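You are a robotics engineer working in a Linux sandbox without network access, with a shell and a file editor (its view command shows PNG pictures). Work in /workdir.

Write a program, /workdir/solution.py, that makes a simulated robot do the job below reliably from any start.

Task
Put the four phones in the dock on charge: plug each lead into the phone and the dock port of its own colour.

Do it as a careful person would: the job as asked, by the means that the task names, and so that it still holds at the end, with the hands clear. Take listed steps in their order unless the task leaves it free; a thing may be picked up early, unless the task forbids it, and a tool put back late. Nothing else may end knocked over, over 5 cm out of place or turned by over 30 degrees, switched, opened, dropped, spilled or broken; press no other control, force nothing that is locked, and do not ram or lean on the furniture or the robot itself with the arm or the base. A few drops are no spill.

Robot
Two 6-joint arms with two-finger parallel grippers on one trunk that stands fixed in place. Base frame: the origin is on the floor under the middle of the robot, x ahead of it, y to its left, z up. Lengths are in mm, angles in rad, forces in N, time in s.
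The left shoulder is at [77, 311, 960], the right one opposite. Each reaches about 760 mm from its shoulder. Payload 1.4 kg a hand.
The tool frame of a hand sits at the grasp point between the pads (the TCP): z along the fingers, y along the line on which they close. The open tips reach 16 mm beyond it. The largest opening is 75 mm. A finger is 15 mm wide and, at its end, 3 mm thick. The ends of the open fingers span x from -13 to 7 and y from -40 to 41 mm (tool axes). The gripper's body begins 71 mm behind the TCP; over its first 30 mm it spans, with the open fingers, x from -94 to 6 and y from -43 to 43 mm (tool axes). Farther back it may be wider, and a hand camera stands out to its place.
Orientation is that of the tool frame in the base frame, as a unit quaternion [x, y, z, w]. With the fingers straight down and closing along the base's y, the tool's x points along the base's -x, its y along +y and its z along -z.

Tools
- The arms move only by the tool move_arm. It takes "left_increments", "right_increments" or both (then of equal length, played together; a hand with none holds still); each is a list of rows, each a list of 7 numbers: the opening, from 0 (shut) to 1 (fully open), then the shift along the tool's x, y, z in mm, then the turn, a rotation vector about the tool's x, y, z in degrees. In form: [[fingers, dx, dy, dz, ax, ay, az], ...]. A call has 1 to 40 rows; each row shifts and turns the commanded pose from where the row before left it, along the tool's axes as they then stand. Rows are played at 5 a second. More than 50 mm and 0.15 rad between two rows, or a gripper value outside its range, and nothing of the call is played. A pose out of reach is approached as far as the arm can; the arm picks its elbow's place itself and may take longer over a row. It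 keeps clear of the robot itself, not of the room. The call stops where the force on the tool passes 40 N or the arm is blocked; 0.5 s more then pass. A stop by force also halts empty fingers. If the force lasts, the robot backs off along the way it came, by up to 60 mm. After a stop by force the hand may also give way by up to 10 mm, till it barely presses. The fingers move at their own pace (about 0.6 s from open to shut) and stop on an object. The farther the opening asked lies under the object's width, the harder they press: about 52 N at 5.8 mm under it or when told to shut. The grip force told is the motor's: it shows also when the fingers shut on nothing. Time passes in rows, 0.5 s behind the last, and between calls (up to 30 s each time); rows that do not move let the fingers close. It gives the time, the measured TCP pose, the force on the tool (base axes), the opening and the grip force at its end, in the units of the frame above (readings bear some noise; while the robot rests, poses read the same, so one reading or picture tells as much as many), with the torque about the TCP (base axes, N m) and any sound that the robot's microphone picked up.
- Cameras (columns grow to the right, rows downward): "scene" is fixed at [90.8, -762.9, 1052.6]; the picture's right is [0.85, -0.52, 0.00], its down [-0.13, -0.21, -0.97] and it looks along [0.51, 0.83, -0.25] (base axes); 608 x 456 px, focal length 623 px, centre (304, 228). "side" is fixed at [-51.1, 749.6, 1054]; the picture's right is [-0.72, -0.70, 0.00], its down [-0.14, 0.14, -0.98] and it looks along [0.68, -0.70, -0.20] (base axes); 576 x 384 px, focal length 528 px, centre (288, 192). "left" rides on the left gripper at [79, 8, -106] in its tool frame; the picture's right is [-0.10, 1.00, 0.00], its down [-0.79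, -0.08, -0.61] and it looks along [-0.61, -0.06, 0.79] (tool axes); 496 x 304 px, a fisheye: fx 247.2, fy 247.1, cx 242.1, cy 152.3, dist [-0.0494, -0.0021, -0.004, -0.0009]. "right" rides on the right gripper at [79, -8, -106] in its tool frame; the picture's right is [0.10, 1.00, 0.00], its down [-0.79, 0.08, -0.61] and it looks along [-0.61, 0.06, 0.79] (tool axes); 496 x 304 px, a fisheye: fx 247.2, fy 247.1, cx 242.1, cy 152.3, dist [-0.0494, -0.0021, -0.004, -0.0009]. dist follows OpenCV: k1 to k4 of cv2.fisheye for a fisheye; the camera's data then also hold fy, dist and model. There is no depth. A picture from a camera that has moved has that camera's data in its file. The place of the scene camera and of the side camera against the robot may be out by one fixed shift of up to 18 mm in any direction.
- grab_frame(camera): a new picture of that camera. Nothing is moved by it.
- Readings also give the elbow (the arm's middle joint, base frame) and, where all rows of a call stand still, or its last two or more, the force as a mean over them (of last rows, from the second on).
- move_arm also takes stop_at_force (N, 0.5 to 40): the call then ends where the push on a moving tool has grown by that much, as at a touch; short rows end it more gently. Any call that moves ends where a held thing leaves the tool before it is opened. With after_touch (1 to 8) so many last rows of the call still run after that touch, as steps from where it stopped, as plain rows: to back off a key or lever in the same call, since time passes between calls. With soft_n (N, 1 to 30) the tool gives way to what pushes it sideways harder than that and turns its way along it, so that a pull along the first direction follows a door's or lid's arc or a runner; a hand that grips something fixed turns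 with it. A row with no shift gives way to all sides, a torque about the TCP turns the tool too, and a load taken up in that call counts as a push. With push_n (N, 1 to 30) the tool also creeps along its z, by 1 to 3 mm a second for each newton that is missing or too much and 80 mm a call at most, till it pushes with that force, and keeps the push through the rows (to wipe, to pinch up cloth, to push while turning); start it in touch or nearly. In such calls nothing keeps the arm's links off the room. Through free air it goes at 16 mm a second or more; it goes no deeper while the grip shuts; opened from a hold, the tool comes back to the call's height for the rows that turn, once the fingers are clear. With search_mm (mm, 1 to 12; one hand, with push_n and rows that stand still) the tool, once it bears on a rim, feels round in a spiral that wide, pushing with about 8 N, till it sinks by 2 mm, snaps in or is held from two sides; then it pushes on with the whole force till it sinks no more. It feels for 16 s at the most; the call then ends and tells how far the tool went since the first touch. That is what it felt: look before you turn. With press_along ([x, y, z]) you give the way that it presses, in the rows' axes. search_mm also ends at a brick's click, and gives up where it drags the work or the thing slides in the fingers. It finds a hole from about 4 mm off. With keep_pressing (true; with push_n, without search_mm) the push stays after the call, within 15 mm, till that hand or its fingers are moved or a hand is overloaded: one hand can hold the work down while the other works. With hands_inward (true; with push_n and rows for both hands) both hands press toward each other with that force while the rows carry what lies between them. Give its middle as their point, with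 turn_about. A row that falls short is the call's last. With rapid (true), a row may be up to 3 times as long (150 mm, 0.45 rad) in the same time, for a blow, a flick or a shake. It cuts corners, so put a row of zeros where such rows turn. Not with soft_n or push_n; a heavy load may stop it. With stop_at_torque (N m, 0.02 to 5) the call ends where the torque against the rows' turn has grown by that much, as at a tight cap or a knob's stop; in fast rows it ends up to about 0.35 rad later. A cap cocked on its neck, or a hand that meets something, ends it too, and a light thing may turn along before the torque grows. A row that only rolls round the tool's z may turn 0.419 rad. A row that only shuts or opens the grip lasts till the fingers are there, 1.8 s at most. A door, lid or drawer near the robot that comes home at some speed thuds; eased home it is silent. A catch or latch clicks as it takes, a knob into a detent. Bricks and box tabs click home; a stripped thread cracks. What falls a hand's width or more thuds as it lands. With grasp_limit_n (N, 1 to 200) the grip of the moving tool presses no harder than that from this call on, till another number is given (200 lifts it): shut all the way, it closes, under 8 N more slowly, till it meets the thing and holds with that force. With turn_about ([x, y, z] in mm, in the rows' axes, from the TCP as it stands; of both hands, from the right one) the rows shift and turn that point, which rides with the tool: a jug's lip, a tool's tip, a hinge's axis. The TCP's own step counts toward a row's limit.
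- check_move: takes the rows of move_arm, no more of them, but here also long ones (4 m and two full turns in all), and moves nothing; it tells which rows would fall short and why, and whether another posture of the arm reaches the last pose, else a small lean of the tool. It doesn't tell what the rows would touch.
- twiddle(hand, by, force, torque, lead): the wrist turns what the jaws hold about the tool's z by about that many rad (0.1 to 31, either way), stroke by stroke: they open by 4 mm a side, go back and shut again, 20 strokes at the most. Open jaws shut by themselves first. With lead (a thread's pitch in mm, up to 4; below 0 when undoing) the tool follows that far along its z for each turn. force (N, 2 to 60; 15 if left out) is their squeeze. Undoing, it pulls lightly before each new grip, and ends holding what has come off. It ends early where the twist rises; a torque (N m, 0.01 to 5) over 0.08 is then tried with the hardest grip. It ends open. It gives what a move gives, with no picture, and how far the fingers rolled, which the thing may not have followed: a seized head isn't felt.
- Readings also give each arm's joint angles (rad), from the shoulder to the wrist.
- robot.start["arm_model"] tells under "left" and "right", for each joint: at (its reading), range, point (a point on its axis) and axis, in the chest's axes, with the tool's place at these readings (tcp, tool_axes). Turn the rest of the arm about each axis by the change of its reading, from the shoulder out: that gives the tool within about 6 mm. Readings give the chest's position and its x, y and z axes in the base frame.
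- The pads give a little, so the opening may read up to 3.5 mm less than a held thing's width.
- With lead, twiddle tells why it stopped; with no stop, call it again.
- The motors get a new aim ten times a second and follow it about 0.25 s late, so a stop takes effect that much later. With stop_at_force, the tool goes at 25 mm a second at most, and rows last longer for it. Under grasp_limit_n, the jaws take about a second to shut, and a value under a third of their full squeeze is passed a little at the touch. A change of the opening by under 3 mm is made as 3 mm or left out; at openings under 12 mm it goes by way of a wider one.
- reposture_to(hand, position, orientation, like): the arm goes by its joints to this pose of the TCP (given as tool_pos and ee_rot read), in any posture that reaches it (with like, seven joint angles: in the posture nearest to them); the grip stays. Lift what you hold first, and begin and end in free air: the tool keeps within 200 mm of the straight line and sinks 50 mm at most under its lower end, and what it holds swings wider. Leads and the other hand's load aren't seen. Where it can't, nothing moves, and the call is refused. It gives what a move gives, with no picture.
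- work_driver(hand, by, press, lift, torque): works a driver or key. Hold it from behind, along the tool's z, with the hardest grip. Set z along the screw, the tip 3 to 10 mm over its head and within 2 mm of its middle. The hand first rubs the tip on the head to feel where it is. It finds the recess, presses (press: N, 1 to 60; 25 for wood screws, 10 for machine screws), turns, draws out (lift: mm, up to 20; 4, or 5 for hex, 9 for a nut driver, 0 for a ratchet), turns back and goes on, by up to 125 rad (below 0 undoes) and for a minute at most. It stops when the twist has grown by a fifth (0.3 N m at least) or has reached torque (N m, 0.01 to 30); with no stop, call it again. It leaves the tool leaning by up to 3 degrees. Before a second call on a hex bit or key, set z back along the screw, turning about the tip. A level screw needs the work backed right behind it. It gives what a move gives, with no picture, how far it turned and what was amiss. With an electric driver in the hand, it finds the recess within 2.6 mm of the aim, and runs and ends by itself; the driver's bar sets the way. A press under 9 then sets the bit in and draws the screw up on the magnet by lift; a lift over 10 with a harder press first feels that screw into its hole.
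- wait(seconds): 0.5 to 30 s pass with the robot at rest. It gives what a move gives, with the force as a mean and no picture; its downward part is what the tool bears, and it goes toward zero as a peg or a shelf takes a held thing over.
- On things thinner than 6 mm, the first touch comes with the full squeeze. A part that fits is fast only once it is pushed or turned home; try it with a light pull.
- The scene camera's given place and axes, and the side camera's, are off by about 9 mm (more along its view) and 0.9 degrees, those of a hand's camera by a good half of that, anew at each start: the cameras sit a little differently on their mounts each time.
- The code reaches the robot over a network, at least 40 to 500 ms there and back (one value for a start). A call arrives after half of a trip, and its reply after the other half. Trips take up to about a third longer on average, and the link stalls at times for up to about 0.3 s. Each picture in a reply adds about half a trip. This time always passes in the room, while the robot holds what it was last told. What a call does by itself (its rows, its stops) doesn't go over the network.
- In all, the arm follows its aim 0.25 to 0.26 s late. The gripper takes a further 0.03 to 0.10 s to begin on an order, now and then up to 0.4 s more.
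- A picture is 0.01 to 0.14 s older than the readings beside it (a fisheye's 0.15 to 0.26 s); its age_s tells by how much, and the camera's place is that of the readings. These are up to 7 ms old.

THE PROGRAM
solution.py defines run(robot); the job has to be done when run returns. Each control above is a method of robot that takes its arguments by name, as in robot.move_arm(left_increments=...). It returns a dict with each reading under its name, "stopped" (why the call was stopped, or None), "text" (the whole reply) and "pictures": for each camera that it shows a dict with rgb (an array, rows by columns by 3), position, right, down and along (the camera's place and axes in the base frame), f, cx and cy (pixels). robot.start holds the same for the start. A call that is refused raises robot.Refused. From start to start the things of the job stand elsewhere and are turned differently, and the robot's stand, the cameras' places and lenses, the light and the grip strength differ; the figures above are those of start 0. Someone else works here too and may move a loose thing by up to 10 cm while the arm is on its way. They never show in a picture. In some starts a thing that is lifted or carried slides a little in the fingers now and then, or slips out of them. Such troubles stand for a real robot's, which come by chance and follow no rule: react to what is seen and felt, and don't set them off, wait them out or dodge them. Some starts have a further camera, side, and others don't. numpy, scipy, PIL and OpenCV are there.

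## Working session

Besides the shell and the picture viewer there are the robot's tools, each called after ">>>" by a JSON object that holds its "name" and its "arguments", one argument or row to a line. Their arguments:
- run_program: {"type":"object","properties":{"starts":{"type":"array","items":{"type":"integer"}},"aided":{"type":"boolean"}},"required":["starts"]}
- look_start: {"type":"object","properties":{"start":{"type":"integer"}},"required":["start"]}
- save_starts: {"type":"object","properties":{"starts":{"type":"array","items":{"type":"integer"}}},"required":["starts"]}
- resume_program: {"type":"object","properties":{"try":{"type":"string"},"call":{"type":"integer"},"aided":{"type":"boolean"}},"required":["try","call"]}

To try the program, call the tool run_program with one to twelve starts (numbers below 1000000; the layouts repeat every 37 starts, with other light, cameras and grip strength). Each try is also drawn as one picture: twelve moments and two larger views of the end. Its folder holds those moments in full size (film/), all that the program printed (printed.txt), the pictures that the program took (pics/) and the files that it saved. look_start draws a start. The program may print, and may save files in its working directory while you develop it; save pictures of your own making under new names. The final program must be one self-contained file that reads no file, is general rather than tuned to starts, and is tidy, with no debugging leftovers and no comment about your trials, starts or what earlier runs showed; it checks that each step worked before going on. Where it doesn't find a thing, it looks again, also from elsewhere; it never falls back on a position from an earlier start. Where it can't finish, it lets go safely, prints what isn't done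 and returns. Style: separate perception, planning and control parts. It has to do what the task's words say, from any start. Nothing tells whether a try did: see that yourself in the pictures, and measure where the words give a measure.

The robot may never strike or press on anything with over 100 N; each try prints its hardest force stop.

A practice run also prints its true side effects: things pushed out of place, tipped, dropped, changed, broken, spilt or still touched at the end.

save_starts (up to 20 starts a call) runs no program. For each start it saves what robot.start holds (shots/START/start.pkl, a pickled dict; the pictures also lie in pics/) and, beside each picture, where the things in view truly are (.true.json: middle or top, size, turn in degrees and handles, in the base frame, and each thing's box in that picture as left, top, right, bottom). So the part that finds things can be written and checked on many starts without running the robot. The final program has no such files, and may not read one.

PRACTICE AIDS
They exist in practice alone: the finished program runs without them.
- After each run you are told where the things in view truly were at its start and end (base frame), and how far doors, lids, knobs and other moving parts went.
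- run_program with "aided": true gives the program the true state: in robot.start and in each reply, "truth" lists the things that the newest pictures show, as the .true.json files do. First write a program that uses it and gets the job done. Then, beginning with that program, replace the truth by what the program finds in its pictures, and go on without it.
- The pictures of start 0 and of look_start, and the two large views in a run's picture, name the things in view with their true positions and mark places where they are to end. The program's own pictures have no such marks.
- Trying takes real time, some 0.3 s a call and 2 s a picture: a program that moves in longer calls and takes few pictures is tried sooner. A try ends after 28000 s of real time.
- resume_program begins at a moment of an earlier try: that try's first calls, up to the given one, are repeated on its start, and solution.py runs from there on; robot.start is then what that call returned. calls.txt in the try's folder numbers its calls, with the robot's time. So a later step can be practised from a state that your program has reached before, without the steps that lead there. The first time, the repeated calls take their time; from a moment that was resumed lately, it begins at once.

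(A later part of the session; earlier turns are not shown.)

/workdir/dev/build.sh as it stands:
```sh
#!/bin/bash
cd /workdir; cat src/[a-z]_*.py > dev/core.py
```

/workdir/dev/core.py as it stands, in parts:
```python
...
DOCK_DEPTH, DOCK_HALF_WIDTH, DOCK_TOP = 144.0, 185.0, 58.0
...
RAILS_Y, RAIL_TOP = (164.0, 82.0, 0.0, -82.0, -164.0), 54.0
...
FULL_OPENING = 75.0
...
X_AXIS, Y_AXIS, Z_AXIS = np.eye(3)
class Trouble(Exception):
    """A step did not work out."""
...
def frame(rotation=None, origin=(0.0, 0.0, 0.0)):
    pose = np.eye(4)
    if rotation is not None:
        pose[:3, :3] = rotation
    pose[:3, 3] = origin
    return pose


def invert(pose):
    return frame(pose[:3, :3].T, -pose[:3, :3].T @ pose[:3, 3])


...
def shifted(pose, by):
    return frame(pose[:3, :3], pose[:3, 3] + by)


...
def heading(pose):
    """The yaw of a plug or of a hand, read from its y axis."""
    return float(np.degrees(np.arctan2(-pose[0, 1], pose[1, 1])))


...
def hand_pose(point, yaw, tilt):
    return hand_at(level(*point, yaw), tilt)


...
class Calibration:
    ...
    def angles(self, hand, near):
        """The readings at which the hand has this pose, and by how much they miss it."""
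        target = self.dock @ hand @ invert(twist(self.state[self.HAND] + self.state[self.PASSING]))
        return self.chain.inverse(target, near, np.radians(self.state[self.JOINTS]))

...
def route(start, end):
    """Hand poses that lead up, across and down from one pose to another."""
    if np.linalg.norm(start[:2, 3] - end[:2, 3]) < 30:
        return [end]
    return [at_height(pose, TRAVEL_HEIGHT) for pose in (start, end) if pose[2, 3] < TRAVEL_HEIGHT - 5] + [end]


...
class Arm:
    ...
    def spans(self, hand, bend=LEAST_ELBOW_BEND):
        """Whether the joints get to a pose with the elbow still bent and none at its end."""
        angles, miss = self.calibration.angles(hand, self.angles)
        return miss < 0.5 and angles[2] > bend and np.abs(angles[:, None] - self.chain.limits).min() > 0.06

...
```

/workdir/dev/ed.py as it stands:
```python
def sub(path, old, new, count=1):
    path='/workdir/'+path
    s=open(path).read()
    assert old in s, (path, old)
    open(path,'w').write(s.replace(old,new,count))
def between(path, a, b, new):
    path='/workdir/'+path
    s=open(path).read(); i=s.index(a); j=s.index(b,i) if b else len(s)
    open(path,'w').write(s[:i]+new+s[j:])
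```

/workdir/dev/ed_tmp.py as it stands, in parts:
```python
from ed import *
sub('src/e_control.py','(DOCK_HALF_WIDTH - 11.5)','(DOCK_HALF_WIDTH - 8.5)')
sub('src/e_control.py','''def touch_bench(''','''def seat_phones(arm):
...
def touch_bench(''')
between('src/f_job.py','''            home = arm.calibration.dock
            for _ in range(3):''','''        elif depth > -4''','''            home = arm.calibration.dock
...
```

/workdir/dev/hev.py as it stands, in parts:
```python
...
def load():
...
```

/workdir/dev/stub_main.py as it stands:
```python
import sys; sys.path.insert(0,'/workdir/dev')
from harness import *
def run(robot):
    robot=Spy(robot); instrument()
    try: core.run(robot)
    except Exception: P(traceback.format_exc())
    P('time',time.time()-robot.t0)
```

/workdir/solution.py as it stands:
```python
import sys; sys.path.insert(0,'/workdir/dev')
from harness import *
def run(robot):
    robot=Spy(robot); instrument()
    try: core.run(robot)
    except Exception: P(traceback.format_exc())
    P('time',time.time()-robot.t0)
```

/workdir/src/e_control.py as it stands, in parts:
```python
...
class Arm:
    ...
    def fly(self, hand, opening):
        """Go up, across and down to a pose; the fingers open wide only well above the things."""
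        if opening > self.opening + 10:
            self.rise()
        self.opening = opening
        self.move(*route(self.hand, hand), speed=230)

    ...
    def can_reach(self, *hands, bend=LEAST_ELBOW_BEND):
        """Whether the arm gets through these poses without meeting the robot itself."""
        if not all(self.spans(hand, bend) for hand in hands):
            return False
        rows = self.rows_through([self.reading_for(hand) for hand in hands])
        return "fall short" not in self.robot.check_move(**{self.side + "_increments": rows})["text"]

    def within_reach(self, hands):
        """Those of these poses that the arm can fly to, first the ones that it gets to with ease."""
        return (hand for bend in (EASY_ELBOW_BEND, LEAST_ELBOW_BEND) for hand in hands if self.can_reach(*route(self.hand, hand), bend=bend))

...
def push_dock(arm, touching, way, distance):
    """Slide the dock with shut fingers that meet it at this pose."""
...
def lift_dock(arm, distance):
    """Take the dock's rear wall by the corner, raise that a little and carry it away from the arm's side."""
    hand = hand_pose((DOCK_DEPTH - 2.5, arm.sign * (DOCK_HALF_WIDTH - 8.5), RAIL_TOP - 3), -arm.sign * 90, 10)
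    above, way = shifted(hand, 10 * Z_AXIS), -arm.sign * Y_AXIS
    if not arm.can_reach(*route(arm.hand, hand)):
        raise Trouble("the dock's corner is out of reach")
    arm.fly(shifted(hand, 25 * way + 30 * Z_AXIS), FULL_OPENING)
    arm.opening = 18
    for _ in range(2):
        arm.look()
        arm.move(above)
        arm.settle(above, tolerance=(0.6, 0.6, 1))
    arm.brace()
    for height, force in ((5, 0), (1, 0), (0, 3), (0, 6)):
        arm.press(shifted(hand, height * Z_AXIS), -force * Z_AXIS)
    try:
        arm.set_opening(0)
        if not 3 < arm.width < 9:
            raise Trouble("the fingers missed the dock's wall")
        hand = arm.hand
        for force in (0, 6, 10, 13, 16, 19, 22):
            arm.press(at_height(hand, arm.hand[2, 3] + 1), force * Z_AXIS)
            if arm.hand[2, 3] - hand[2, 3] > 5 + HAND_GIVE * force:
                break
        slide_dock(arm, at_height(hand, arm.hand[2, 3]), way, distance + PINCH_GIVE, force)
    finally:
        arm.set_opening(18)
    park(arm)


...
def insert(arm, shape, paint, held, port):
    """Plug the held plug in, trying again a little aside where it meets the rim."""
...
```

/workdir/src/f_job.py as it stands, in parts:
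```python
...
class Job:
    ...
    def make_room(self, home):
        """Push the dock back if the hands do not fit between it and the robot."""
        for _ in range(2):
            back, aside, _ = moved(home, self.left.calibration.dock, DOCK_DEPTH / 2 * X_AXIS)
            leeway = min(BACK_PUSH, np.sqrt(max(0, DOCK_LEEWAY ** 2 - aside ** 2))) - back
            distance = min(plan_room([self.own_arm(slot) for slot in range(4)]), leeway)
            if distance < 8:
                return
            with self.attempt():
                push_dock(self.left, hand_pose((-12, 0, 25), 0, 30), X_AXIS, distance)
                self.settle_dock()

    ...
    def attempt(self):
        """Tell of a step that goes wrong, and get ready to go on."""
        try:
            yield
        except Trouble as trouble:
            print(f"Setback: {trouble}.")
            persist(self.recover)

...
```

```bash
cd /workdir/dev && ls ../runs/080_start206/job* | head -3; cat > lr.py <<'E'
from dbg import *
for run in sys.argv[1:]:
    f=sorted(glob.glob(f'../runs/{run}/job0*.pkl'))[1]
    j=pickle.load(open(f,'rb'))['job']; arm=j.right
    print(run,f,'limits',arm.chain.limits.round(2).tolist())
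    for tilt in (0,10,20,30):
        for z in (51,105):
            hand = hand_pose((DOCK_DEPTH - 2.5, arm.sign * (DOCK_HALF_WIDTH - 8.5), z), -arm.sign * 90, tilt)
            a,m=arm.calibration.angles(hand,arm.angles); print(tilt,z,a,round(m,1),arm.spans(hand))
E
python3 lr.py 080_start206 080_start199 080_start186 080_start200; grep -n "check" ../runs/080_start206/out.txt | head -3; grep -n "check" ../runs/080_start199/out.txt | head -3
```

```text
../runs/080_start206/job042.pkl
../runs/080_start206/job050.pkl
../runs/080_start206/job081.pkl
080_start206 ../runs/080_start206/job050.pkl limits [[-2.58, 3.02], [-1.54, 2.06], [0.03, 3.05], [-1.54, 1.54], [0.03, 3.11], [-2.06, 2.06]]
0 51 [ 0.42  1.36  0.39  1.37  1.57 -1.04] 13.8 False
0 105 [ 0.42  1.38  0.16  1.54  1.57 -1.04] 15.3 False
10 51 [ 0.37  1.2   0.69  1.16  1.41 -1.08] 0.0 True
10 105 [ 0.37  1.21  0.46  1.38  1.41 -1.08] 0.0 True
20 51 [ 0.31  1.07  0.94  0.97  1.25 -1.12] 0.0 True
20 105 [ 0.31  1.03  0.82  1.14  1.25 -1.12] 0.0 True
30 51 [ 0.25  1.    1.11  0.82  1.08 -1.16] 0.0 True
30 105 [ 0.25  0.94  1.01  0.98  1.08 -1.16] 0.0 True
080_start199 ../runs/080_start199/job050.pkl limits [[-2.58, 3.02], [-1.54, 2.06], [0.03, 3.05], [-1.54, 1.54], [0.03, 3.11], [-2.06, 2.06]]
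0 51 [ 0.64  1.42  0.27  1.43  1.59 -0.84] 0.4 False
0 105 [ 0.64  1.19  0.54  1.36  1.59 -0.84] 14.4 False
10 51 [ 0.59  1.12  0.86  1.04  1.45 -0.89] 0.0 True
10 105 [ 0.59  1.08  0.71  1.23  1.45 -0.89] 0.0 True
20 51 [ 0.54  0.98  1.12  0.82  1.29 -0.92] 0.0 True
20 105 [ 0.54  0.92  1.02  0.99  1.29 -0.92] 0.0 True
30 51 [ 0.48  0.9   1.31  0.64  1.14 -0.94] 0.0 True
30 105 [ 0.48  0.82  1.23  0.8   1.14 -0.94] 0.0 True
080_start186 ../runs/080_start186/job050.pkl limits [[-2.58, 3.02], [-1.54, 2.06], [0.03, 3.05], [-1.54, 1.54], [0.03, 3.11], [-2.06, 2.06]]
0 51 [ 0.42  1.47  0.21  1.47  1.56 -1.25] 89.9 False
0 105 [ 0.41  1.38  0.21  1.54  1.56 -1.24] 93.0 False
10 51 [ 0.37  1.35  0.43  1.32  1.4  -1.3 ] 72.8 False
10 105 [ 0.37  1.26  0.43  1.34  1.39 -1.29] 62.8 False
20 51 [ 0.31  1.31  0.5   1.25  1.23 -1.35] 58.3 False
20 105 [ 0.31  1.25  0.43  1.34  1.23 -1.34] 57.7 False
30 51 [ 0.26  1.55  0.03  1.45  1.05 -1.38] 49.6 False
30 105 [ 0.26  1.45  0.03  1.54  1.05 -1.38] 55.5 False
080_start200 ../runs/080_start200/job050.pkl limits [[-2.58, 3.02], [-1.54, 2.06], [0.03, 3.05], [-1.54, 1.54], [0.03, 3.11], [-2.06, 2.06]]
0 51 [ 0.49  0.96  1.19  0.96  1.57 -1.05] 0.0 True
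0 105 [ 0.49  0.89  1.1   1.12  1.57 -1.05] 0.0 True
10 51 [ 0.42  0.87  1.33  0.83  1.42 -1.1 ] 0.0 True
10 105 [ 0.42  0.79  1.24  0.99  1.42 -1.1 ] 0.0 True
20 51 [ 0.36  0.81  1.45  0.72  1.25 -1.16] 0.0 True
20 105 [ 0.36  0.72  1.37  0.89  1.25 -1.16] 0.0 True
30 51 [ 0.29  0.77  1.54  0.63  1.08 -1.21] 0.0 True
30 105 [ 0.29  0.68  1.46  0.8   1.08 -1.21] 0.0 True
32:      check 246 left hand would fall short: row 2 (row 2: the arm would meet the robot's body; short by 60.0 mm and 0.0 rad; no clear posture reaches the last pose from here; i
33:      check 248 left hand would fall short: row 2 (row 2: the arm would meet the robot's body; short by 57.0 mm and 0.0 rad; no clear posture reaches the last pose from here; i
34:      check 254 left hand would fall short: row 2 (row 2: the arm would meet the robot's body; short by 56.0 mm and 0.0 rad; no clear posture reaches the last pose from here; i
```

```bash
cd /workdir && python3 - <<'E'
import sys; sys.path.insert(0,'/workdir/dev')
from ed import *
sub('src/e_control.py','''    hand = hand_pose((DOCK_DEPTH - 2.5, arm.sign * (DOCK_HALF_WIDTH - 8.5), RAIL_TOP - 3), -arm.sign * 90, 10)
    above, way = shifted(hand, 10 * Z_AXIS), -arm.sign * Y_AXIS
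    if not arm.can_reach(*route(arm.hand, hand)):
        raise Trouble("the dock's corner is out of reach")
    arm.fly(shifted(hand, 25 * way + 30 * Z_AXIS), FULL_OPENING)
''','''    corner, way = np.array([DOCK_DEPTH - 2.5, arm.sign * (DOCK_HALF_WIDTH - 8.5), RAIL_TOP - 3]), -arm.sign * Y_AXIS
    view = next(arm.within_reach([hand_pose(corner + 25 * way + 30 * Z_AXIS, -arm.sign * 90, tilt) for tilt in (10, 17, 24)]), None)
    if view is None:
        raise Trouble("the dock's corner is out of reach")
    hand = frame(view[:3, :3], corner)
    above = shifted(hand, 10 * Z_AXIS)
    arm.fly(view, FULL_OPENING)
''')
sub('src/f_job.py','''        """Push the dock back if the hands do not fit between it and the robot."""''','''        """Push the dock back if the hands do not fit between it and the robot; off its middle if it has been turned."""''')
sub('src/f_job.py','''            with self.attempt():
                push_dock(self.left, hand_pose((-12, 0, 25), 0, 30), X_AXIS, distance)''','''            off_middle = np.clip(6 * heading(invert(home) @ self.left.calibration.dock), -41, 41)
            with self.attempt():
                push_dock(self.left, hand_pose((-12, off_middle, 25), 0, 30), X_AXIS, distance)''')
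E
bash dev/build.sh; cd dev; for r in 186 221; do grep -E "in hand|lined|pushed (True|False)|picked" ../runs/080_start$r/out.txt | grep -B3 -A3 "pushed False" | sed -E "s/array\(//g; s/ +/ /g" | cut -c1-150; echo; done
```

```text
558 picked slim w 11.8 [-0.8 -1.1 0.2] (0.97, 0.97)
 569 in hand [-0.1 -0.2 0. ] ([-37., -43., 33.]), 0, 90)
 585 lined up [-2. -0. 0.3 0.2 -0.1 -0. ] (150, 0.85) [ 0. -0.9 0.4] ([-24., -42., 51.]), 0, 90)
 603 pushed False [-3.6 -3. 0.2] ([-21., -41., 51.]), 0, 90)
 605 in hand [-0.1 -0.2 0. ] ([-37., -42., 34.]), 1, 90)
 611 lined up [-1.4 -0.3 0.4 -0.1 0.3 -0.2] (152, 0.86) [-2.3 -2.8 -0.6] ([-24., -42., 50.]), 0, 90)
 625 pushed True [-1.2 -1.1 3.4] ([-14., -42., 51.]), 0, 90)
663 picked wide w 14.8 [ 0.7 -1. 0. ] (0.91, 0.91)
 678 in hand [-0. -0. 0.] ([ -38., -208., 23.]), 1, 90)
 683 lined up [-1.3 -0.2 -0.4 0. -0. -0. ] (60, 0.98) [-3.6 -1.7 0.8] ([ -26., -166., 22.]), 0, 89)
 697 pushed False [0.4 1. 0.1] ([ -25., -169., 21.]), 0, 89)
 699 in hand [-0. -0. 0.] ([ -39., -207., 21.]), 1, 89)
 712 lined up [-1.4 -0.3 0.6 0. -0.1 0.1] (59, 0.98) [-2.6 -1.3 0.7] ([ -25., -166., 22.]), 0, 89)
 728 pushed True [1. 0.4 5. ] ([ -13., -165., 22.]), 0, 90)

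193 picked wide w 14.8 [-3.8 -1.1 0.4] (0.51, 0.8)
 205 in hand [0.1 0. 0.6] ([-34., 123., 21.]), 0, 87)
 232 lined up [-3.8 -0.4 -0.7 -0.3 0.1 -0.3] (159, 0.95) [-5.7 -0.7 0.4] ([-23., 82., 19.]), 0, 88)
 245 pushed False [-7. 2.1 2.9] ([-20., 82., 22.]), 0, 89)
 247 in hand [0.1 0. 0.6] ([-32., 124., 21.]), 1, 87)
 274 lined up [-3.7 0.4 -1.1 -0. 0.4 -0. ] (156, 0.93) [-4.9 0.4 0.1] ([-23., 83., 18.]), 0, 88)
 287 pushed False [-9. 1.4 7.1] ([-19., 82., 22.]), 0, 89)
 289 in hand [-0.7 -3.5 11.5] ([-31., 120., 21.]), -1, 78)
 316 lined up [-3.5 0.3 -1. -0. 0.2 -0.1] (153, 0.95) [-2.9 -1.2 -7.9] ([-22., 83., 21.]), 0, 93)
 326 pushed True [-12.7 1.1 6.9] ([-13., 82., 21.]), 0, 92)
--
578 picked slim w 11.9 [-0.5 -1. 0. ] (1.0, 1.0)
 590 in hand [-0.2 -0.4 0. ] ([-34., -42., 32.]), -1, 90)
 600 lined up [-1.4 -0.6 -0.5 0. 0. -0. ] (158, 0.91) [ 0.6 1. -1.2] ([-22., -41., 50.]), 0, 90)
 619 pushed False [-0.8 -0.1 2.4] ([-21., -40., 51.]), 0, 90)
 621 in hand [-0.2 -0.4 0. ] ([-33., -42., 34.]), -1, 90)
 635 lined up [-2.6 0.5 -0.1 -0.1 0.1 0.2] (159, 0.9) [ 0.4 0.5 -2.5] ([-24., -40., 49.]), -1, 90)
 654 pushed False [-1.1 -1.8 0.6] ([-21., -41., 46.]), 0, 90)
 656 in hand [-0.2 -0.4 0. ] ([-33., -39., 34.]), -1, 90)
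 661 lined up [-2.4 -0.1 0. 0. 0.1 -0.1] (157, 0.9) [0.5 1.2 0.1] ([-24., -41., 52.]), 0, 90)
 672 pushed True [0.3 0.9 3.9] ([-14., -42., 51.]), 0, 90)
```

```bash
cd /workdir; bash dev/build.sh; cp dev/stub_main.py solution.py; wc -l dev/core.py solution.py; ls; ls runs 2>/dev/null | tail -3
```

```text
  2111 dev/core.py
     7 solution.py
  2118 total
bak
dev
pics
runs
shots
solution.py
src
start0
v
080_start220
080_start221
080_start224
```

```bash
cd /workdir; cat src/f_job.py
```

```text
# ======================================================================================
# The job
# ======================================================================================

# The inner leads go first, so that no plug is carried past the plugs of another lead.
SLOT_ORDER = (1, 0, 2, 3)
ROUNDS, TRIES_A_ROUND = 3, 10
# How far the dock is moved: back from the robot, off a cord under its side, off one under its rear corner, and in all.
BACK_PUSH, SIDE_PUSH, CORNER_CARRY, DOCK_LEEWAY = 35.0, 22.0, 28.0, 40.0
# How far a plug may seem to stand out; more is allowed once it has been pressed home, as phones have some play.
HOME_TOLERANCE, LATCHED_TOLERANCE = 1.5, 3.2


def persist(step, *arguments):
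    """Do a step that the job cannot do without, beginning anew a few times if it goes wrong."""
    for _ in range(3):
        with contextlib.suppress(Trouble):
            return step(*arguments)
    return step(*arguments)


class Job:
    """Each arm plugs in the leads on its side while the other holds the dock."""

    def __init__(self, robot):
        self.dock = Dock()
        self.left, self.right = Arm(robot, "left", self.dock), Arm(robot, "right", self.dock)
        self.left.partner, self.right.partner = self.right, self.left
        self.takers = {(slot, shape): self.own_arm(slot) for slot in range(4) for shape in (WIDE, SLIM)}
        self.plugged = set()
        self.tried, self.combs = [], 0

    def own_arm(self, slot):
        return self.left if DOCK_PORTS_Y[slot] > 0 else self.right

    def loose(self, slot):
        return [shape for shape in (WIDE, SLIM) if (slot, shape) not in self.plugged]

    def find_dock(self):
        for arm in (self.left, self.right):
            locate_dock(arm)
            park(arm)

    def settle_dock(self):
        """Push the phones back, which slide forward when the dock is moved, and find it anew."""
        seat_phones(self.left)
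        seat_phones(self.right)
        self.find_dock()

    def make_room(self, home):
        """Push the dock back if the hands do not fit between it and the robot; off its middle if it has been turned."""
        for _ in range(2):
            back, aside, _ = moved(home, self.left.calibration.dock, DOCK_DEPTH / 2 * X_AXIS)
            leeway = min(BACK_PUSH, np.sqrt(max(0, DOCK_LEEWAY ** 2 - aside ** 2))) - back
            distance = min(plan_room([self.own_arm(slot) for slot in range(4)]), leeway)
            if distance < 8:
                return
            off_middle = np.clip(6 * heading(invert(home) @ self.left.calibration.dock), -41, 41)
            with self.attempt():
                push_dock(self.left, hand_pose((-12, off_middle, 25), 0, 30), X_AXIS, distance)
                self.settle_dock()

    def take_dock_off(self, slot):
        """Move the dock aside if it stands on the cord of a lead."""
        arm, sightings = self.own_arm(slot), []
        for pose in survey_poses(DOCK_PORTS_Y[slot], False)[:3]:
            arm.fly_near(pose)
            known = self.look_for_lead(arm, slot, sightings)
            if len(known) == 2:
                break
        depth, x = run_under_dock(known.values())
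        if depth > 0 and x > DOCK_DEPTH / 2:
            home = arm.calibration.dock
            for _ in range(3):
                distance = CORNER_CARRY + arm.sign * moved(home, arm.calibration.dock, (x, arm.sign * DOCK_HALF_WIDTH, 0))[1]
                if distance > 8:
                    with self.attempt():
                        lift_dock(arm, distance)
                        self.find_dock()
        elif depth > -CORD_WIDTH:
            push_dock(arm, hand_at(level(70, arm.sign * (DOCK_HALF_WIDTH + 3), 26), 10, -arm.sign * 25), -arm.sign * Y_AXIS, SIDE_PUSH)
            self.find_dock()

    def take_lead_off(self, upper, lower):
        """Lay a lead aside if it lies over the cord of another."""
        arm, sightings = self.own_arm(upper), []
        arm.fly_near(survey_poses(DOCK_PORTS_Y[upper], False)[0])
        plugs = self.look_for_lead(arm, upper, sightings).values()
        plug = next((plug for plug in plugs if plug.bench.lies_over(plug, self.dock.paints[lower])), None)
        if plug:
            arm.fly_near(hand_pose(plug.pose[:3, 3] + (-125, 0, 125), 0, 0))
            grip = plan_lift(arm, plug._replace(bench=BenchMap(arm.look(), arm.camera, self.dock.boxes(), plug.pose[:3, 3], 200)))
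            if grip:
                arm.fly(shifted(grip.hand, HOVER_HEIGHT * Z_AXIS), grip.opening)
                self.use(arm, upper, grip)

    def get_ready(self):
        """Find the dock, free the inner leads of what lies on them, and make room for the hands."""
        persist(self.right.fly_near, hand_pose((330, -400, 230), 0, 10))
        persist(self.find_dock)
        home = self.left.calibration.dock
        for inner, outer in ((1, 0), (2, 3)):
            with self.attempt():
                self.take_lead_off(outer, inner)
            with self.attempt():
                self.take_dock_off(inner)
            persist(park, self.own_arm(inner))
        if apart(home, self.left.calibration.dock) > 6:
            with self.attempt():
                self.settle_dock()
        self.make_room(home)

    def share_out_ports(self):
        """A port that is out of its arm's reach goes to the other arm."""
        for (slot, shape), arm in self.takers.items():
            port = port_pose(slot, shape)
            if not serves(arm, shape, port) and serves(arm.partner, shape, port):
                self.takers[slot, shape] = arm.partner

    def look_for_lead(self, arm, slot, sightings, near=None):
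        """Look ahead, or at a plug near the hand, and bring the sightings of a lead's lying plugs up to date.

        Returns the likeliest of them by shape.
        """
        picture = arm.look()
        middle, radius = (near.pose[:3, 3], 110) if near else (arm.camera[:3, 3] + 140 * X_AXIS, 260)
        bench = BenchMap(picture, arm.camera, self.dock.boxes(), middle, radius)
        seen = find_plugs(picture, arm.camera, bench, self.dock.paints[slot], self.loose(slot))
        sightings[:] = merge_sightings(sightings, seen, bench)
        return {plug.shape: plug for plug in best_reading(sightings, lambda plug: plug.quality - 0.37 + 60 / plug.distance)}

    def grips(self, arm, slot, known, fussy):
        """The ways to go on with a lead's lying plugs, the best first; None for those that don't work.

        The plug next to the dock should go first: the cord keeps its bend, and so it lies down without a loop.
        A plug that is the other arm's to take is only brought within its reach.
        """
        plugs, movable = sorted(known.values(), key=lambda plug: abs(plug.pose[1, 3])), []
        for plug, uncrowded in itertools.product(plugs, (True, False) if fussy else (False,)):
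            taker, port = self.takers[slot, plug.shape], port_pose(slot, plug.shape)
            if taker is arm:
                yield plan_grip(arm, plug, port, uncrowded)
                if not arm.can_reach(*route(arm.hand, port_approach(plug.shape, port, GRIP_TILTS[plug.shape][-1], 4))):
                    continue
            elif is_easy(taker, plug.shape, flat(plug.pose, plug.shape.height / 2)):
                return
            movable.append((arm, taker, plug, [other for other in plugs if other is not plug], uncrowded))
            yield plan_shift(*movable[-1])
            yield plan_draw(*movable[-1], PULL)
        yield from (plan_draw(*move, HOOK) for move in movable)

    def is_worth_trying(self, grip):
        return grip is not None and sum(old.kind == grip.kind and coincide(old.plug, grip.plug) for old in self.tried) < 2

    def approach_lead(self, arm, slot, fussy):
        """Find a lead's loose plugs and hover over the best grip. Returns it, or None."""
        sightings, poses = [], survey_poses(DOCK_PORTS_Y[slot], len(self.loose(slot)) == 1)
        park(arm.partner)
        for pose in poses:
            arm.fly_near(pose)
            known = self.look_for_lead(arm, slot, sightings)
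            for _ in range(5):
                if len(known) < len(self.loose(slot)) and pose is not poses[-1]:
                    break
                grip = next(filter(self.is_worth_trying, self.grips(arm, slot, known, fussy)), None)
                if grip is None:
                    return None
                arm.fly(shifted(grip.hand, HOVER_HEIGHT * Z_AXIS), grip.opening)
                if grip.kind in (PLUG_IN, SHIFT):
                    known = self.look_for_lead(arm, slot, sightings, grip.plug)
                    grip = follow_plug(arm, grip, known.get(grip.plug.shape))
                if grip:
                    return grip
        return None

    def let_go_in_port(self, slot, shape):
        arm = self.takers[slot, shape]
        self.dock.occupied.add((slot, shape))
        arm.set_opening(shape.width + 8)
        park(arm.partner)
        arm.move(shifted(arm.hand, HOVER_HEIGHT * Z_AXIS), speed=60)

    def plug_in(self, slot, shape, held):
        arm, port, snaps = self.takers[slot, shape], port_pose(slot, shape), self.dock.snaps
        tethered = len(self.loose(slot)) == 1
        try:
            arm.move(shifted(arm.hand, SLIDE_HEIGHT * Z_AXIS), speed=40)
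            arm.move(*plan_carry(arm, shape, held, port, tethered))
            check_hold(arm, shape)
            hold_dock(arm.partner, port[1, 3])
            insert(arm, shape, self.dock.paints[slot], held, port)
        except Trouble:
            if arm.width > 2:
                put_down(arm, plan_rest(arm, *arm.load, port, tethered))
            raise
        if self.dock.snaps > snaps:
            self.dock.latched.add((slot, shape))
        self.let_go_in_port(slot, shape)

    def push_home(self, slot, shape, out):
        """Push a plug home that stands out of its port by this much."""
        arm, port = self.takers[slot, shape], port_pose(slot, shape)
        hold_dock(arm.partner, port[1, 3])
        try:
            push_in(arm, shape, grasp_in_port(arm, shape, shifted(port, -out * X_AXIS)), port, STRAIGHT_PUSHES)
            self.dock.latched.add((slot, shape))
        finally:
            self.let_go_in_port(slot, shape)

    def stand_out(self, slot, shape):
        """Look how far a plug stands out of its port: 0 if it is home, None if it is not seen in the port."""
        arm, port = self.takers[slot, shape], port_pose(slot, shape)
        tolerance, views = (LATCHED_TOLERANCE, 1) if (slot, shape) in self.dock.latched else (HOME_TOLERANCE, 2)
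        outs, sighted = [], False
        park(arm.partner)
        for pose in port_views(arm.sign, port[1, 3]):
            arm.fly_near(pose)
            with contextlib.suppress(Trouble):
                picture, sighted = sight_dock(arm), True
                out = find_seated_plug(picture, invert(arm.sighting.pose), shape, self.dock.paints[slot], port)
                outs += [] if out is None else [out]
            if sum(out < tolerance for out in outs) >= views:
                return 0
        if not sighted:
            raise Trouble("the dock is not where it was")
        return max(np.median(outs), tolerance) if outs else None

    def verify(self, slot, shape):
        """See whether a plug is home, and push it home if it stands out."""
        out = self.stand_out(slot, shape)
        self.plugged.discard((slot, shape))
        if out:
            self.push_home(slot, shape, out)
            out = self.stand_out(slot, shape)
        if out is None:
            self.dock.occupied.discard((slot, shape))
        elif out == 0:
            self.plugged.add((slot, shape))

    def verify_all(self):
        self.dock.popped = False
        for slot, shape in sorted(self.plugged):
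            with self.attempt():
                self.verify(slot, shape)

    def recover(self):
        """Bring both hands clear, and find the dock anew if it has moved."""
        for arm in (self.left, self.right):
            park(arm)
        self.left.fly_near(hand_pose((-30, 100, 150), 0, 5))
        dock = self.left.calibration.dock
        self.left.look(2.0)
        sighted = self.left.sighting is not None
        park(self.left)
        corners = np.outer((1, -1), DOCK_HALF_WIDTH * Y_AXIS)
        if not sighted or np.linalg.norm(moved(dock, self.left.calibration.dock, corners), axis=1).max() > 7:
            self.find_dock()

    @contextlib.contextmanager
    def attempt(self):
        """Tell of a step that goes wrong, and get ready to go on."""
        try:
            yield
        except Trouble as trouble:
            print(f"Setback: {trouble}.")
            persist(self.recover)

    def use(self, arm, slot, grip):
        """Do what a grip was planned for, from just above it."""
        self.tried.append(grip)
        if grip.kind == PLUG_IN:
            self.plug_in(slot, grip.plug.shape, pick_up(arm, grip))
            self.verify(slot, grip.plug.shape)
        elif grip.kind == HOOK:
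            rake(arm, [grip.hand, *grip.way[1:-1]])
        else:
            (pick_up if grip.kind == SHIFT else pinch_cord)(arm, grip)
            put_down(arm, grip.way)

    def comb_out(self, slot):
        """Bring out the loose end of a lead whose other end is plugged in. Returns whether there was a way to."""
        arm = self.own_arm(slot)
        way = next((plan_comb(arm, slot, shape) for shape in (WIDE, SLIM) if (slot, shape) in self.plugged), None)
        if way is None or self.combs >= 2:
            return False
        self.combs += 1
        park(arm.partner)
        arm.fly(shifted(way[0], HOVER_HEIGHT * Z_AXIS), 0)
        rake(arm, way)
        return True

    def advance(self, slot, fussy):
        """Plug in one end of a lead, or move it so that this can be done. Returns whether there was a way to."""
        for shape in self.loose(slot):
            if (slot, shape) in self.dock.occupied:
                self.verify(slot, shape)
                return True
        for arm in dict.fromkeys([self.own_arm(slot)] + [self.takers[slot, shape] for shape in self.loose(slot)]):
            grip = self.approach_lead(arm, slot, fussy)
            if grip:
                self.use(arm, slot, grip)
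                return True
        return self.comb_out(slot)

    def connect(self, slot):
        """Plug in both ends of a lead, as far as that can be done now."""
        self.tried, self.combs, tries = [], 0, 0
        for _ in range(TRIES_A_ROUND):
            self.share_out_ports()
            if self.dock.popped:
                self.verify_all()
            loose = len(self.loose(slot))
            with self.attempt():
                if not loose or not self.advance(slot, tries < 2):
                    return
            tries = tries + 1 if len(self.loose(slot)) == loose else 0

    def work(self):
        self.get_ready()
        for _ in range(ROUNDS):
            for slot in SLOT_ORDER:
                self.connect(slot)
            self.verify_all()
            if len(self.plugged) == 8:
                return

    def finish(self):
        """Take the hands clear and tell what is left undone."""
        for arm in (self.left, self.right):
            with contextlib.suppress(Trouble):
                persist(park, arm)
        for slot in range(4):
            lead = f"the {COLOURS[self.dock.paints[slot]]} lead" if self.dock.paints else f"lead {slot + 1}"
            for shape in self.loose(slot):
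                print(f"Not done: the {shape.name} plug of {lead} is not in its port.")


def run(robot):
    job = Job(robot)
    try:
        job.work()
    except (Trouble, robot.Refused) as trouble:
        print(f"Giving up: {trouble}.")
    job.finish()
```

>>> {"name": "run_program", "arguments": {
  "starts": [236,237,243,244],
  "aided": true
}}

```text
start 236: the program ran to its end; ended at 1272 s after 858 calls; force stops 0; side effects: none; picture: runs/081_start236/film.png
truly, at the start (base frame, mm): yellow lead middle [356.0, 498.0, 722.0]; wide yellow plug middle [419.0, 560.0, 724.0], turned -59.0 degrees; slim yellow plug middle [440.0, 524.0, 724.0], turned -59.0 degrees; purple lead middle [415.0, 446.0, 722.0]; wide purple plug middle [499.0, 472.0, 724.0], turned -86.0 degrees; slim purple plug middle [502.0, 431.0, 724.0], turned -86.0 degrees; green lead middle [463.0, -69.0, 722.0]; wide green plug middle [545.0, -31.0, 724.0], turned -86.0 degrees; slim green plug middle [548.0, -73.0, 724.0], turned -86.0 degrees; orange lead middle [350.0, -202.0, 722.0]; wide orange plug middle [418.0, -146.0, 724.0], turned -64.0 degrees; slim orange plug middle [437.0, -183.0, 724.0], turned -64.0 degrees; orange phone middle [420.0, 22.0, 771.0], turned -91.0 degrees; green phone middle [422.0, 104.0, 771.0], turned -91.0 degrees; charging dock middle [427.0, 145.0, 748.0], turned -91.0 degrees; purple phone middle [425.0, 186.0, 771.0], turned -91.0 degrees
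truly, at the end (base frame, mm): yellow lead middle [280.0, 297.0, 738.0]; wide yellow plug middle [361.0, 325.0, 742.0], turned -88.0 degrees; slim yellow plug middle [362.0, 285.0, 771.0], turned -88.0 degrees; purple lead middle [283.0, 215.0, 737.0]; wide purple plug middle [363.0, 243.0, 742.0], turned -88.0 degrees; slim purple plug middle [365.0, 203.0, 771.0], turned -88.0 degrees; green lead middle [291.0, 92.0, 742.0]; wide green plug middle [370.0, 79.0, 742.0], turned -89.0 degrees; slim green plug middle [369.0, 121.0, 771.0], turned -88.0 degrees; orange lead middle [294.0, 9.0, 742.0]; wide orange plug middle [373.0, -3.0, 742.0], turned -88.0 degrees; slim orange plug middle [372.0, 38.0, 771.0], turned -88.0 degrees; yellow phone middle [445.0, 288.0, 771.0], turned -88.0 degrees; curing lamp key middle [595.0, 440.0, 784.0], slid to -0.0 (shut 0.0, open 2.0); ultraviolet curing lamp middle [595.0, 480.0, 752.0], turned -90.0 degrees; teal phone middle [615.0, -340.0, 724.0], turned 86.0 degrees
truly, parts that move: curing lamp key slides from 0 (shut) to 2 (open) mm: -0 at the start, -0 to -0 on the way, -0 at the end; new phone battery pull tab turns from -9 (shut) to 180 (open) degrees: -9 at the start, -9 to -9 on the way, -9 at the end
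Setback: the right arm was held up.

start 237: the program ran to its end; ended at 1646 s after 1088 calls; force stops 1, the hardest at 40 N; side effects: none; picture: runs/081_start237/film.png
truly, at the start (base frame, mm): yellow lead middle [374.0, 391.0, 722.0]; wide yellow plug middle [443.0, 445.0, 724.0], turned -66.0 degrees; slim yellow plug middle [461.0, 407.0, 724.0], turned -66.0 degrees; purple lead middle [339.0, 300.0, 722.0]; wide purple plug middle [419.0, 336.0, 724.0], turned -80.0 degrees; slim purple plug middle [427.0, 295.0, 724.0], turned -80.0 degrees; green lead middle [479.0, -146.0, 722.0]; wide green plug middle [567.0, -138.0, 724.0], turned -99.0 degrees; slim green plug middle [561.0, -180.0, 724.0], turned -99.0 degrees; orange lead middle [358.0, -246.0, 722.0]; wide orange plug middle [443.0, -269.0, 724.0], turned -119.0 degrees; slim orange plug middle [422.0, -306.0, 724.0], turned -119.0 degrees; yellow phone middle [414.0, 170.0, 771.0], turned -90.0 degrees; purple phone middle [414.0, 88.0, 771.0], turned -90.0 degrees; orange phone middle [414.0, -75.0, 772.0], turned -90.0 degrees; green phone middle [414.0, 6.0, 772.0], turned -90.0 degrees
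truly, at the end (base frame, mm): yellow lead middle [280.0, 211.0, 737.0]; wide yellow plug middle [361.0, 238.0, 742.0], turned -89.0 degrees; slim yellow plug middle [361.0, 196.0, 771.0], turned -89.0 degrees; purple lead middle [281.0, 132.0, 736.0]; wide purple plug middle [362.0, 157.0, 742.0], turned -89.0 degrees; slim purple plug middle [363.0, 115.0, 771.0], turned -88.0 degrees; green lead middle [292.0, -12.0, 744.0]; wide green plug middle [365.0, -8.0, 742.0], turned -89.0 degrees; slim green plug middle [364.0, 32.0, 771.0], turned -89.0 degrees; orange lead middle [288.0, -77.0, 741.0]; wide orange plug middle [366.0, -90.0, 742.0], turned -89.0 degrees; slim orange plug middle [366.0, -49.0, 770.0], turned -89.0 degrees; yellow phone middle [444.0, 198.0, 771.0], turned -89.0 degrees; curing lamp key middle [595.0, 340.0, 784.0], slid to -0.0 (shut 0.0, open 2.0); ultraviolet curing lamp middle [595.0, 380.0, 752.0], turned -90.0 degrees; microfibre cloth middle [596.0, -277.0, 723.0], its own corners [[665.0, -344.0, 723.0], [661.0, -214.0, 725.0], [531.0, -213.0, 723.0], [535.0, -342.0, 723.0]], 100% lying open
truly, parts that move: curing lamp key slides from 0 (shut) to 2 (open) mm: -0 at the start, -0 to -0 on the way, -0 at the end
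Setback: the plug is not between the fingers.
Setback: the right arm was held up.

start 243: the program ran to its end; ended at 1117 s after 791 calls; force stops 0; side effects: none; picture: runs/081_start243/film.png
truly, at the start (base frame, mm): yellow lead middle [329.0, 435.0, 722.0]; wide yellow plug middle [413.0, 409.0, 724.0], turned -122.0 degrees; slim yellow plug middle [391.0, 373.0, 724.0], turned -122.0 degrees; purple lead middle [444.0, 299.0, 722.0]; wide purple plug middle [527.0, 329.0, 724.0], turned -84.0 degrees; slim purple plug middle [532.0, 287.0, 724.0], turned -84.0 degrees; green lead middle [548.0, -156.0, 722.0]; wide green plug middle [632.0, -130.0, 724.0], turned -87.0 degrees; slim green plug middle [634.0, -172.0, 724.0], turned -87.0 degrees; orange lead middle [395.0, -297.0, 722.0]; wide orange plug middle [483.0, -290.0, 724.0], turned -99.0 degrees; slim orange plug middle [476.0, -331.0, 724.0], turned -99.0 degrees; yellow phone middle [504.0, 179.0, 771.0], turned -95.0 degrees; purple phone middle [496.0, 98.0, 771.0], turned -95.0 degrees; green phone middle [489.0, 16.0, 772.0], turned -95.0 degrees; charging dock middle [496.0, 56.0, 749.0], turned -95.0 degrees
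truly, at the end (base frame, mm): yellow lead middle [344.0, 228.0, 739.0]; wide yellow plug middle [428.0, 246.0, 742.0], turned -95.0 degrees; slim yellow plug middle [424.0, 206.0, 771.0], turned -96.0 degrees; purple lead middle [337.0, 146.0, 738.0]; wide purple plug middle [420.0, 165.0, 742.0], turned -95.0 degrees; slim purple plug middle [416.0, 124.0, 771.0], turned -95.0 degrees; green lead middle [328.0, 25.0, 741.0]; wide green plug middle [405.0, 1.0, 742.0], turned -96.0 degrees; slim green plug middle [409.0, 41.0, 771.0], turned -95.0 degrees; orange lead middle [321.0, -56.0, 740.0]; wide orange plug middle [397.0, -80.0, 742.0], turned -95.0 degrees; slim orange plug middle [401.0, -40.0, 771.0], turned -95.0 degrees; curing lamp key middle [645.0, 340.0, 784.0], slid to -0.0 (shut 0.0, open 2.0); ultraviolet curing lamp middle [645.0, 380.0, 752.0], turned -90.0 degrees; yellow phone middle [506.0, 197.0, 771.0], turned -96.0 degrees; green circuit board middle [625.0, 230.0, 721.0], turned 85.0 degrees
truly, parts that move: curing lamp key slides from 0 (shut) to 2 (open) mm: -0 at the start, -0 to -0 on the way, -0 at the end

start 244: the program ran to its end; ended at 1177 s after 831 calls; force stops 0; side effects: none; picture: runs/081_start244/film.png
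truly, at the start (base frame, mm): yellow lead middle [492.0, 324.0, 722.0]; wide yellow plug middle [576.0, 352.0, 724.0], turned -85.0 degrees; slim yellow plug middle [580.0, 310.0, 724.0], turned -85.0 degrees; purple lead middle [556.0, 178.0, 722.0]; wide purple plug middle [625.0, 232.0, 724.0], turned -66.0 degrees; slim purple plug middle [643.0, 194.0, 724.0], turned -66.0 degrees; green lead middle [466.0, -255.0, 722.0]; wide green plug middle [554.0, -257.0, 724.0], turned -105.0 degrees; slim green plug middle [543.0, -298.0, 724.0], turned -105.0 degrees; orange lead middle [530.0, -426.0, 722.0]; wide orange plug middle [606.0, -383.0, 724.0], turned -74.0 degrees; slim orange plug middle [618.0, -423.0, 724.0], turned -74.0 degrees; yellow phone middle [561.0, 85.0, 772.0], turned -94.0 degrees; purple phone middle [555.0, 4.0, 772.0], turned -94.0 degrees; charging dock middle [556.0, -37.0, 749.0], turned -94.0 degrees; green phone middle [550.0, -78.0, 771.0], turned -94.0 degrees
truly, at the end (base frame, mm): yellow lead middle [403.0, 94.0, 733.0]; wide yellow plug middle [486.0, 114.0, 742.0], turned -95.0 degrees; slim yellow plug middle [479.0, 74.0, 771.0], turned -95.0 degrees; purple lead middle [397.0, 12.0, 733.0]; wide purple plug middle [479.0, 32.0, 742.0], turned -95.0 degrees; slim purple plug middle [475.0, -9.0, 771.0], turned -94.0 degrees; green lead middle [445.0, -130.0, 737.0]; wide green plug middle [466.0, -132.0, 742.0], turned -95.0 degrees; slim green plug middle [468.0, -91.0, 771.0], turned -95.0 degrees; orange lead middle [384.0, -188.0, 738.0]; wide orange plug middle [460.0, -213.0, 742.0], turned -95.0 degrees; slim orange plug middle [463.0, -173.0, 771.0], turned -94.0 degrees; orange phone middle [545.0, -178.0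, 771.0], turned -94.0 degrees; yellow phone middle [561.0, 66.0, 771.0], turned -95.0 degrees; curing lamp key middle [745.0, 240.0, 784.0], slid to -0.0 (shut 0.0, open 2.0); ultraviolet curing lamp middle [745.0, 280.0, 752.0], turned -90.0 degrees
truly, parts that move: curing lamp key slides from 0 (shut) to 2 (open) mm: -0 at the start, -0 to -0 on the way, -0 at the end
```

```bash
cd /workdir; cat dev/show.sh; grep -n "Setback\|held up\|stopped\|STOP" runs/081_start236/printed.txt | head; grep -n "Setback\|held up\|stopped\|STOP" runs/081_start237/printed.txt | head; grep -n -i "force\b.*stop\|stopped" runs/081_start237/calls.txt | head
```

```text
#!/bin/bash
# show.sh RUN [from] [to] [exclude regex]
grep -vE "${4:-look|frozen|check|tip|sound|heard}" /workdir/runs/$1/out.txt | awk -v a=${2:-0} -v b=${3:-99999} '{if ($1+0>0) n=$1+0; if (n>=a && n<=b) print}' | sed -E "s/array\(//g; s/\. +/ /g; s/\.,/,/g; s/\.\]/]/g; s/ +/ /g; s/\[ /[/g; s/'//g; s/\]\)/]/g" | cut -c1-${W:-190}
1:Setback: the right arm was held up.
1:Setback: the plug is not between the fingers.
2:Setback: the right arm was held up.
```

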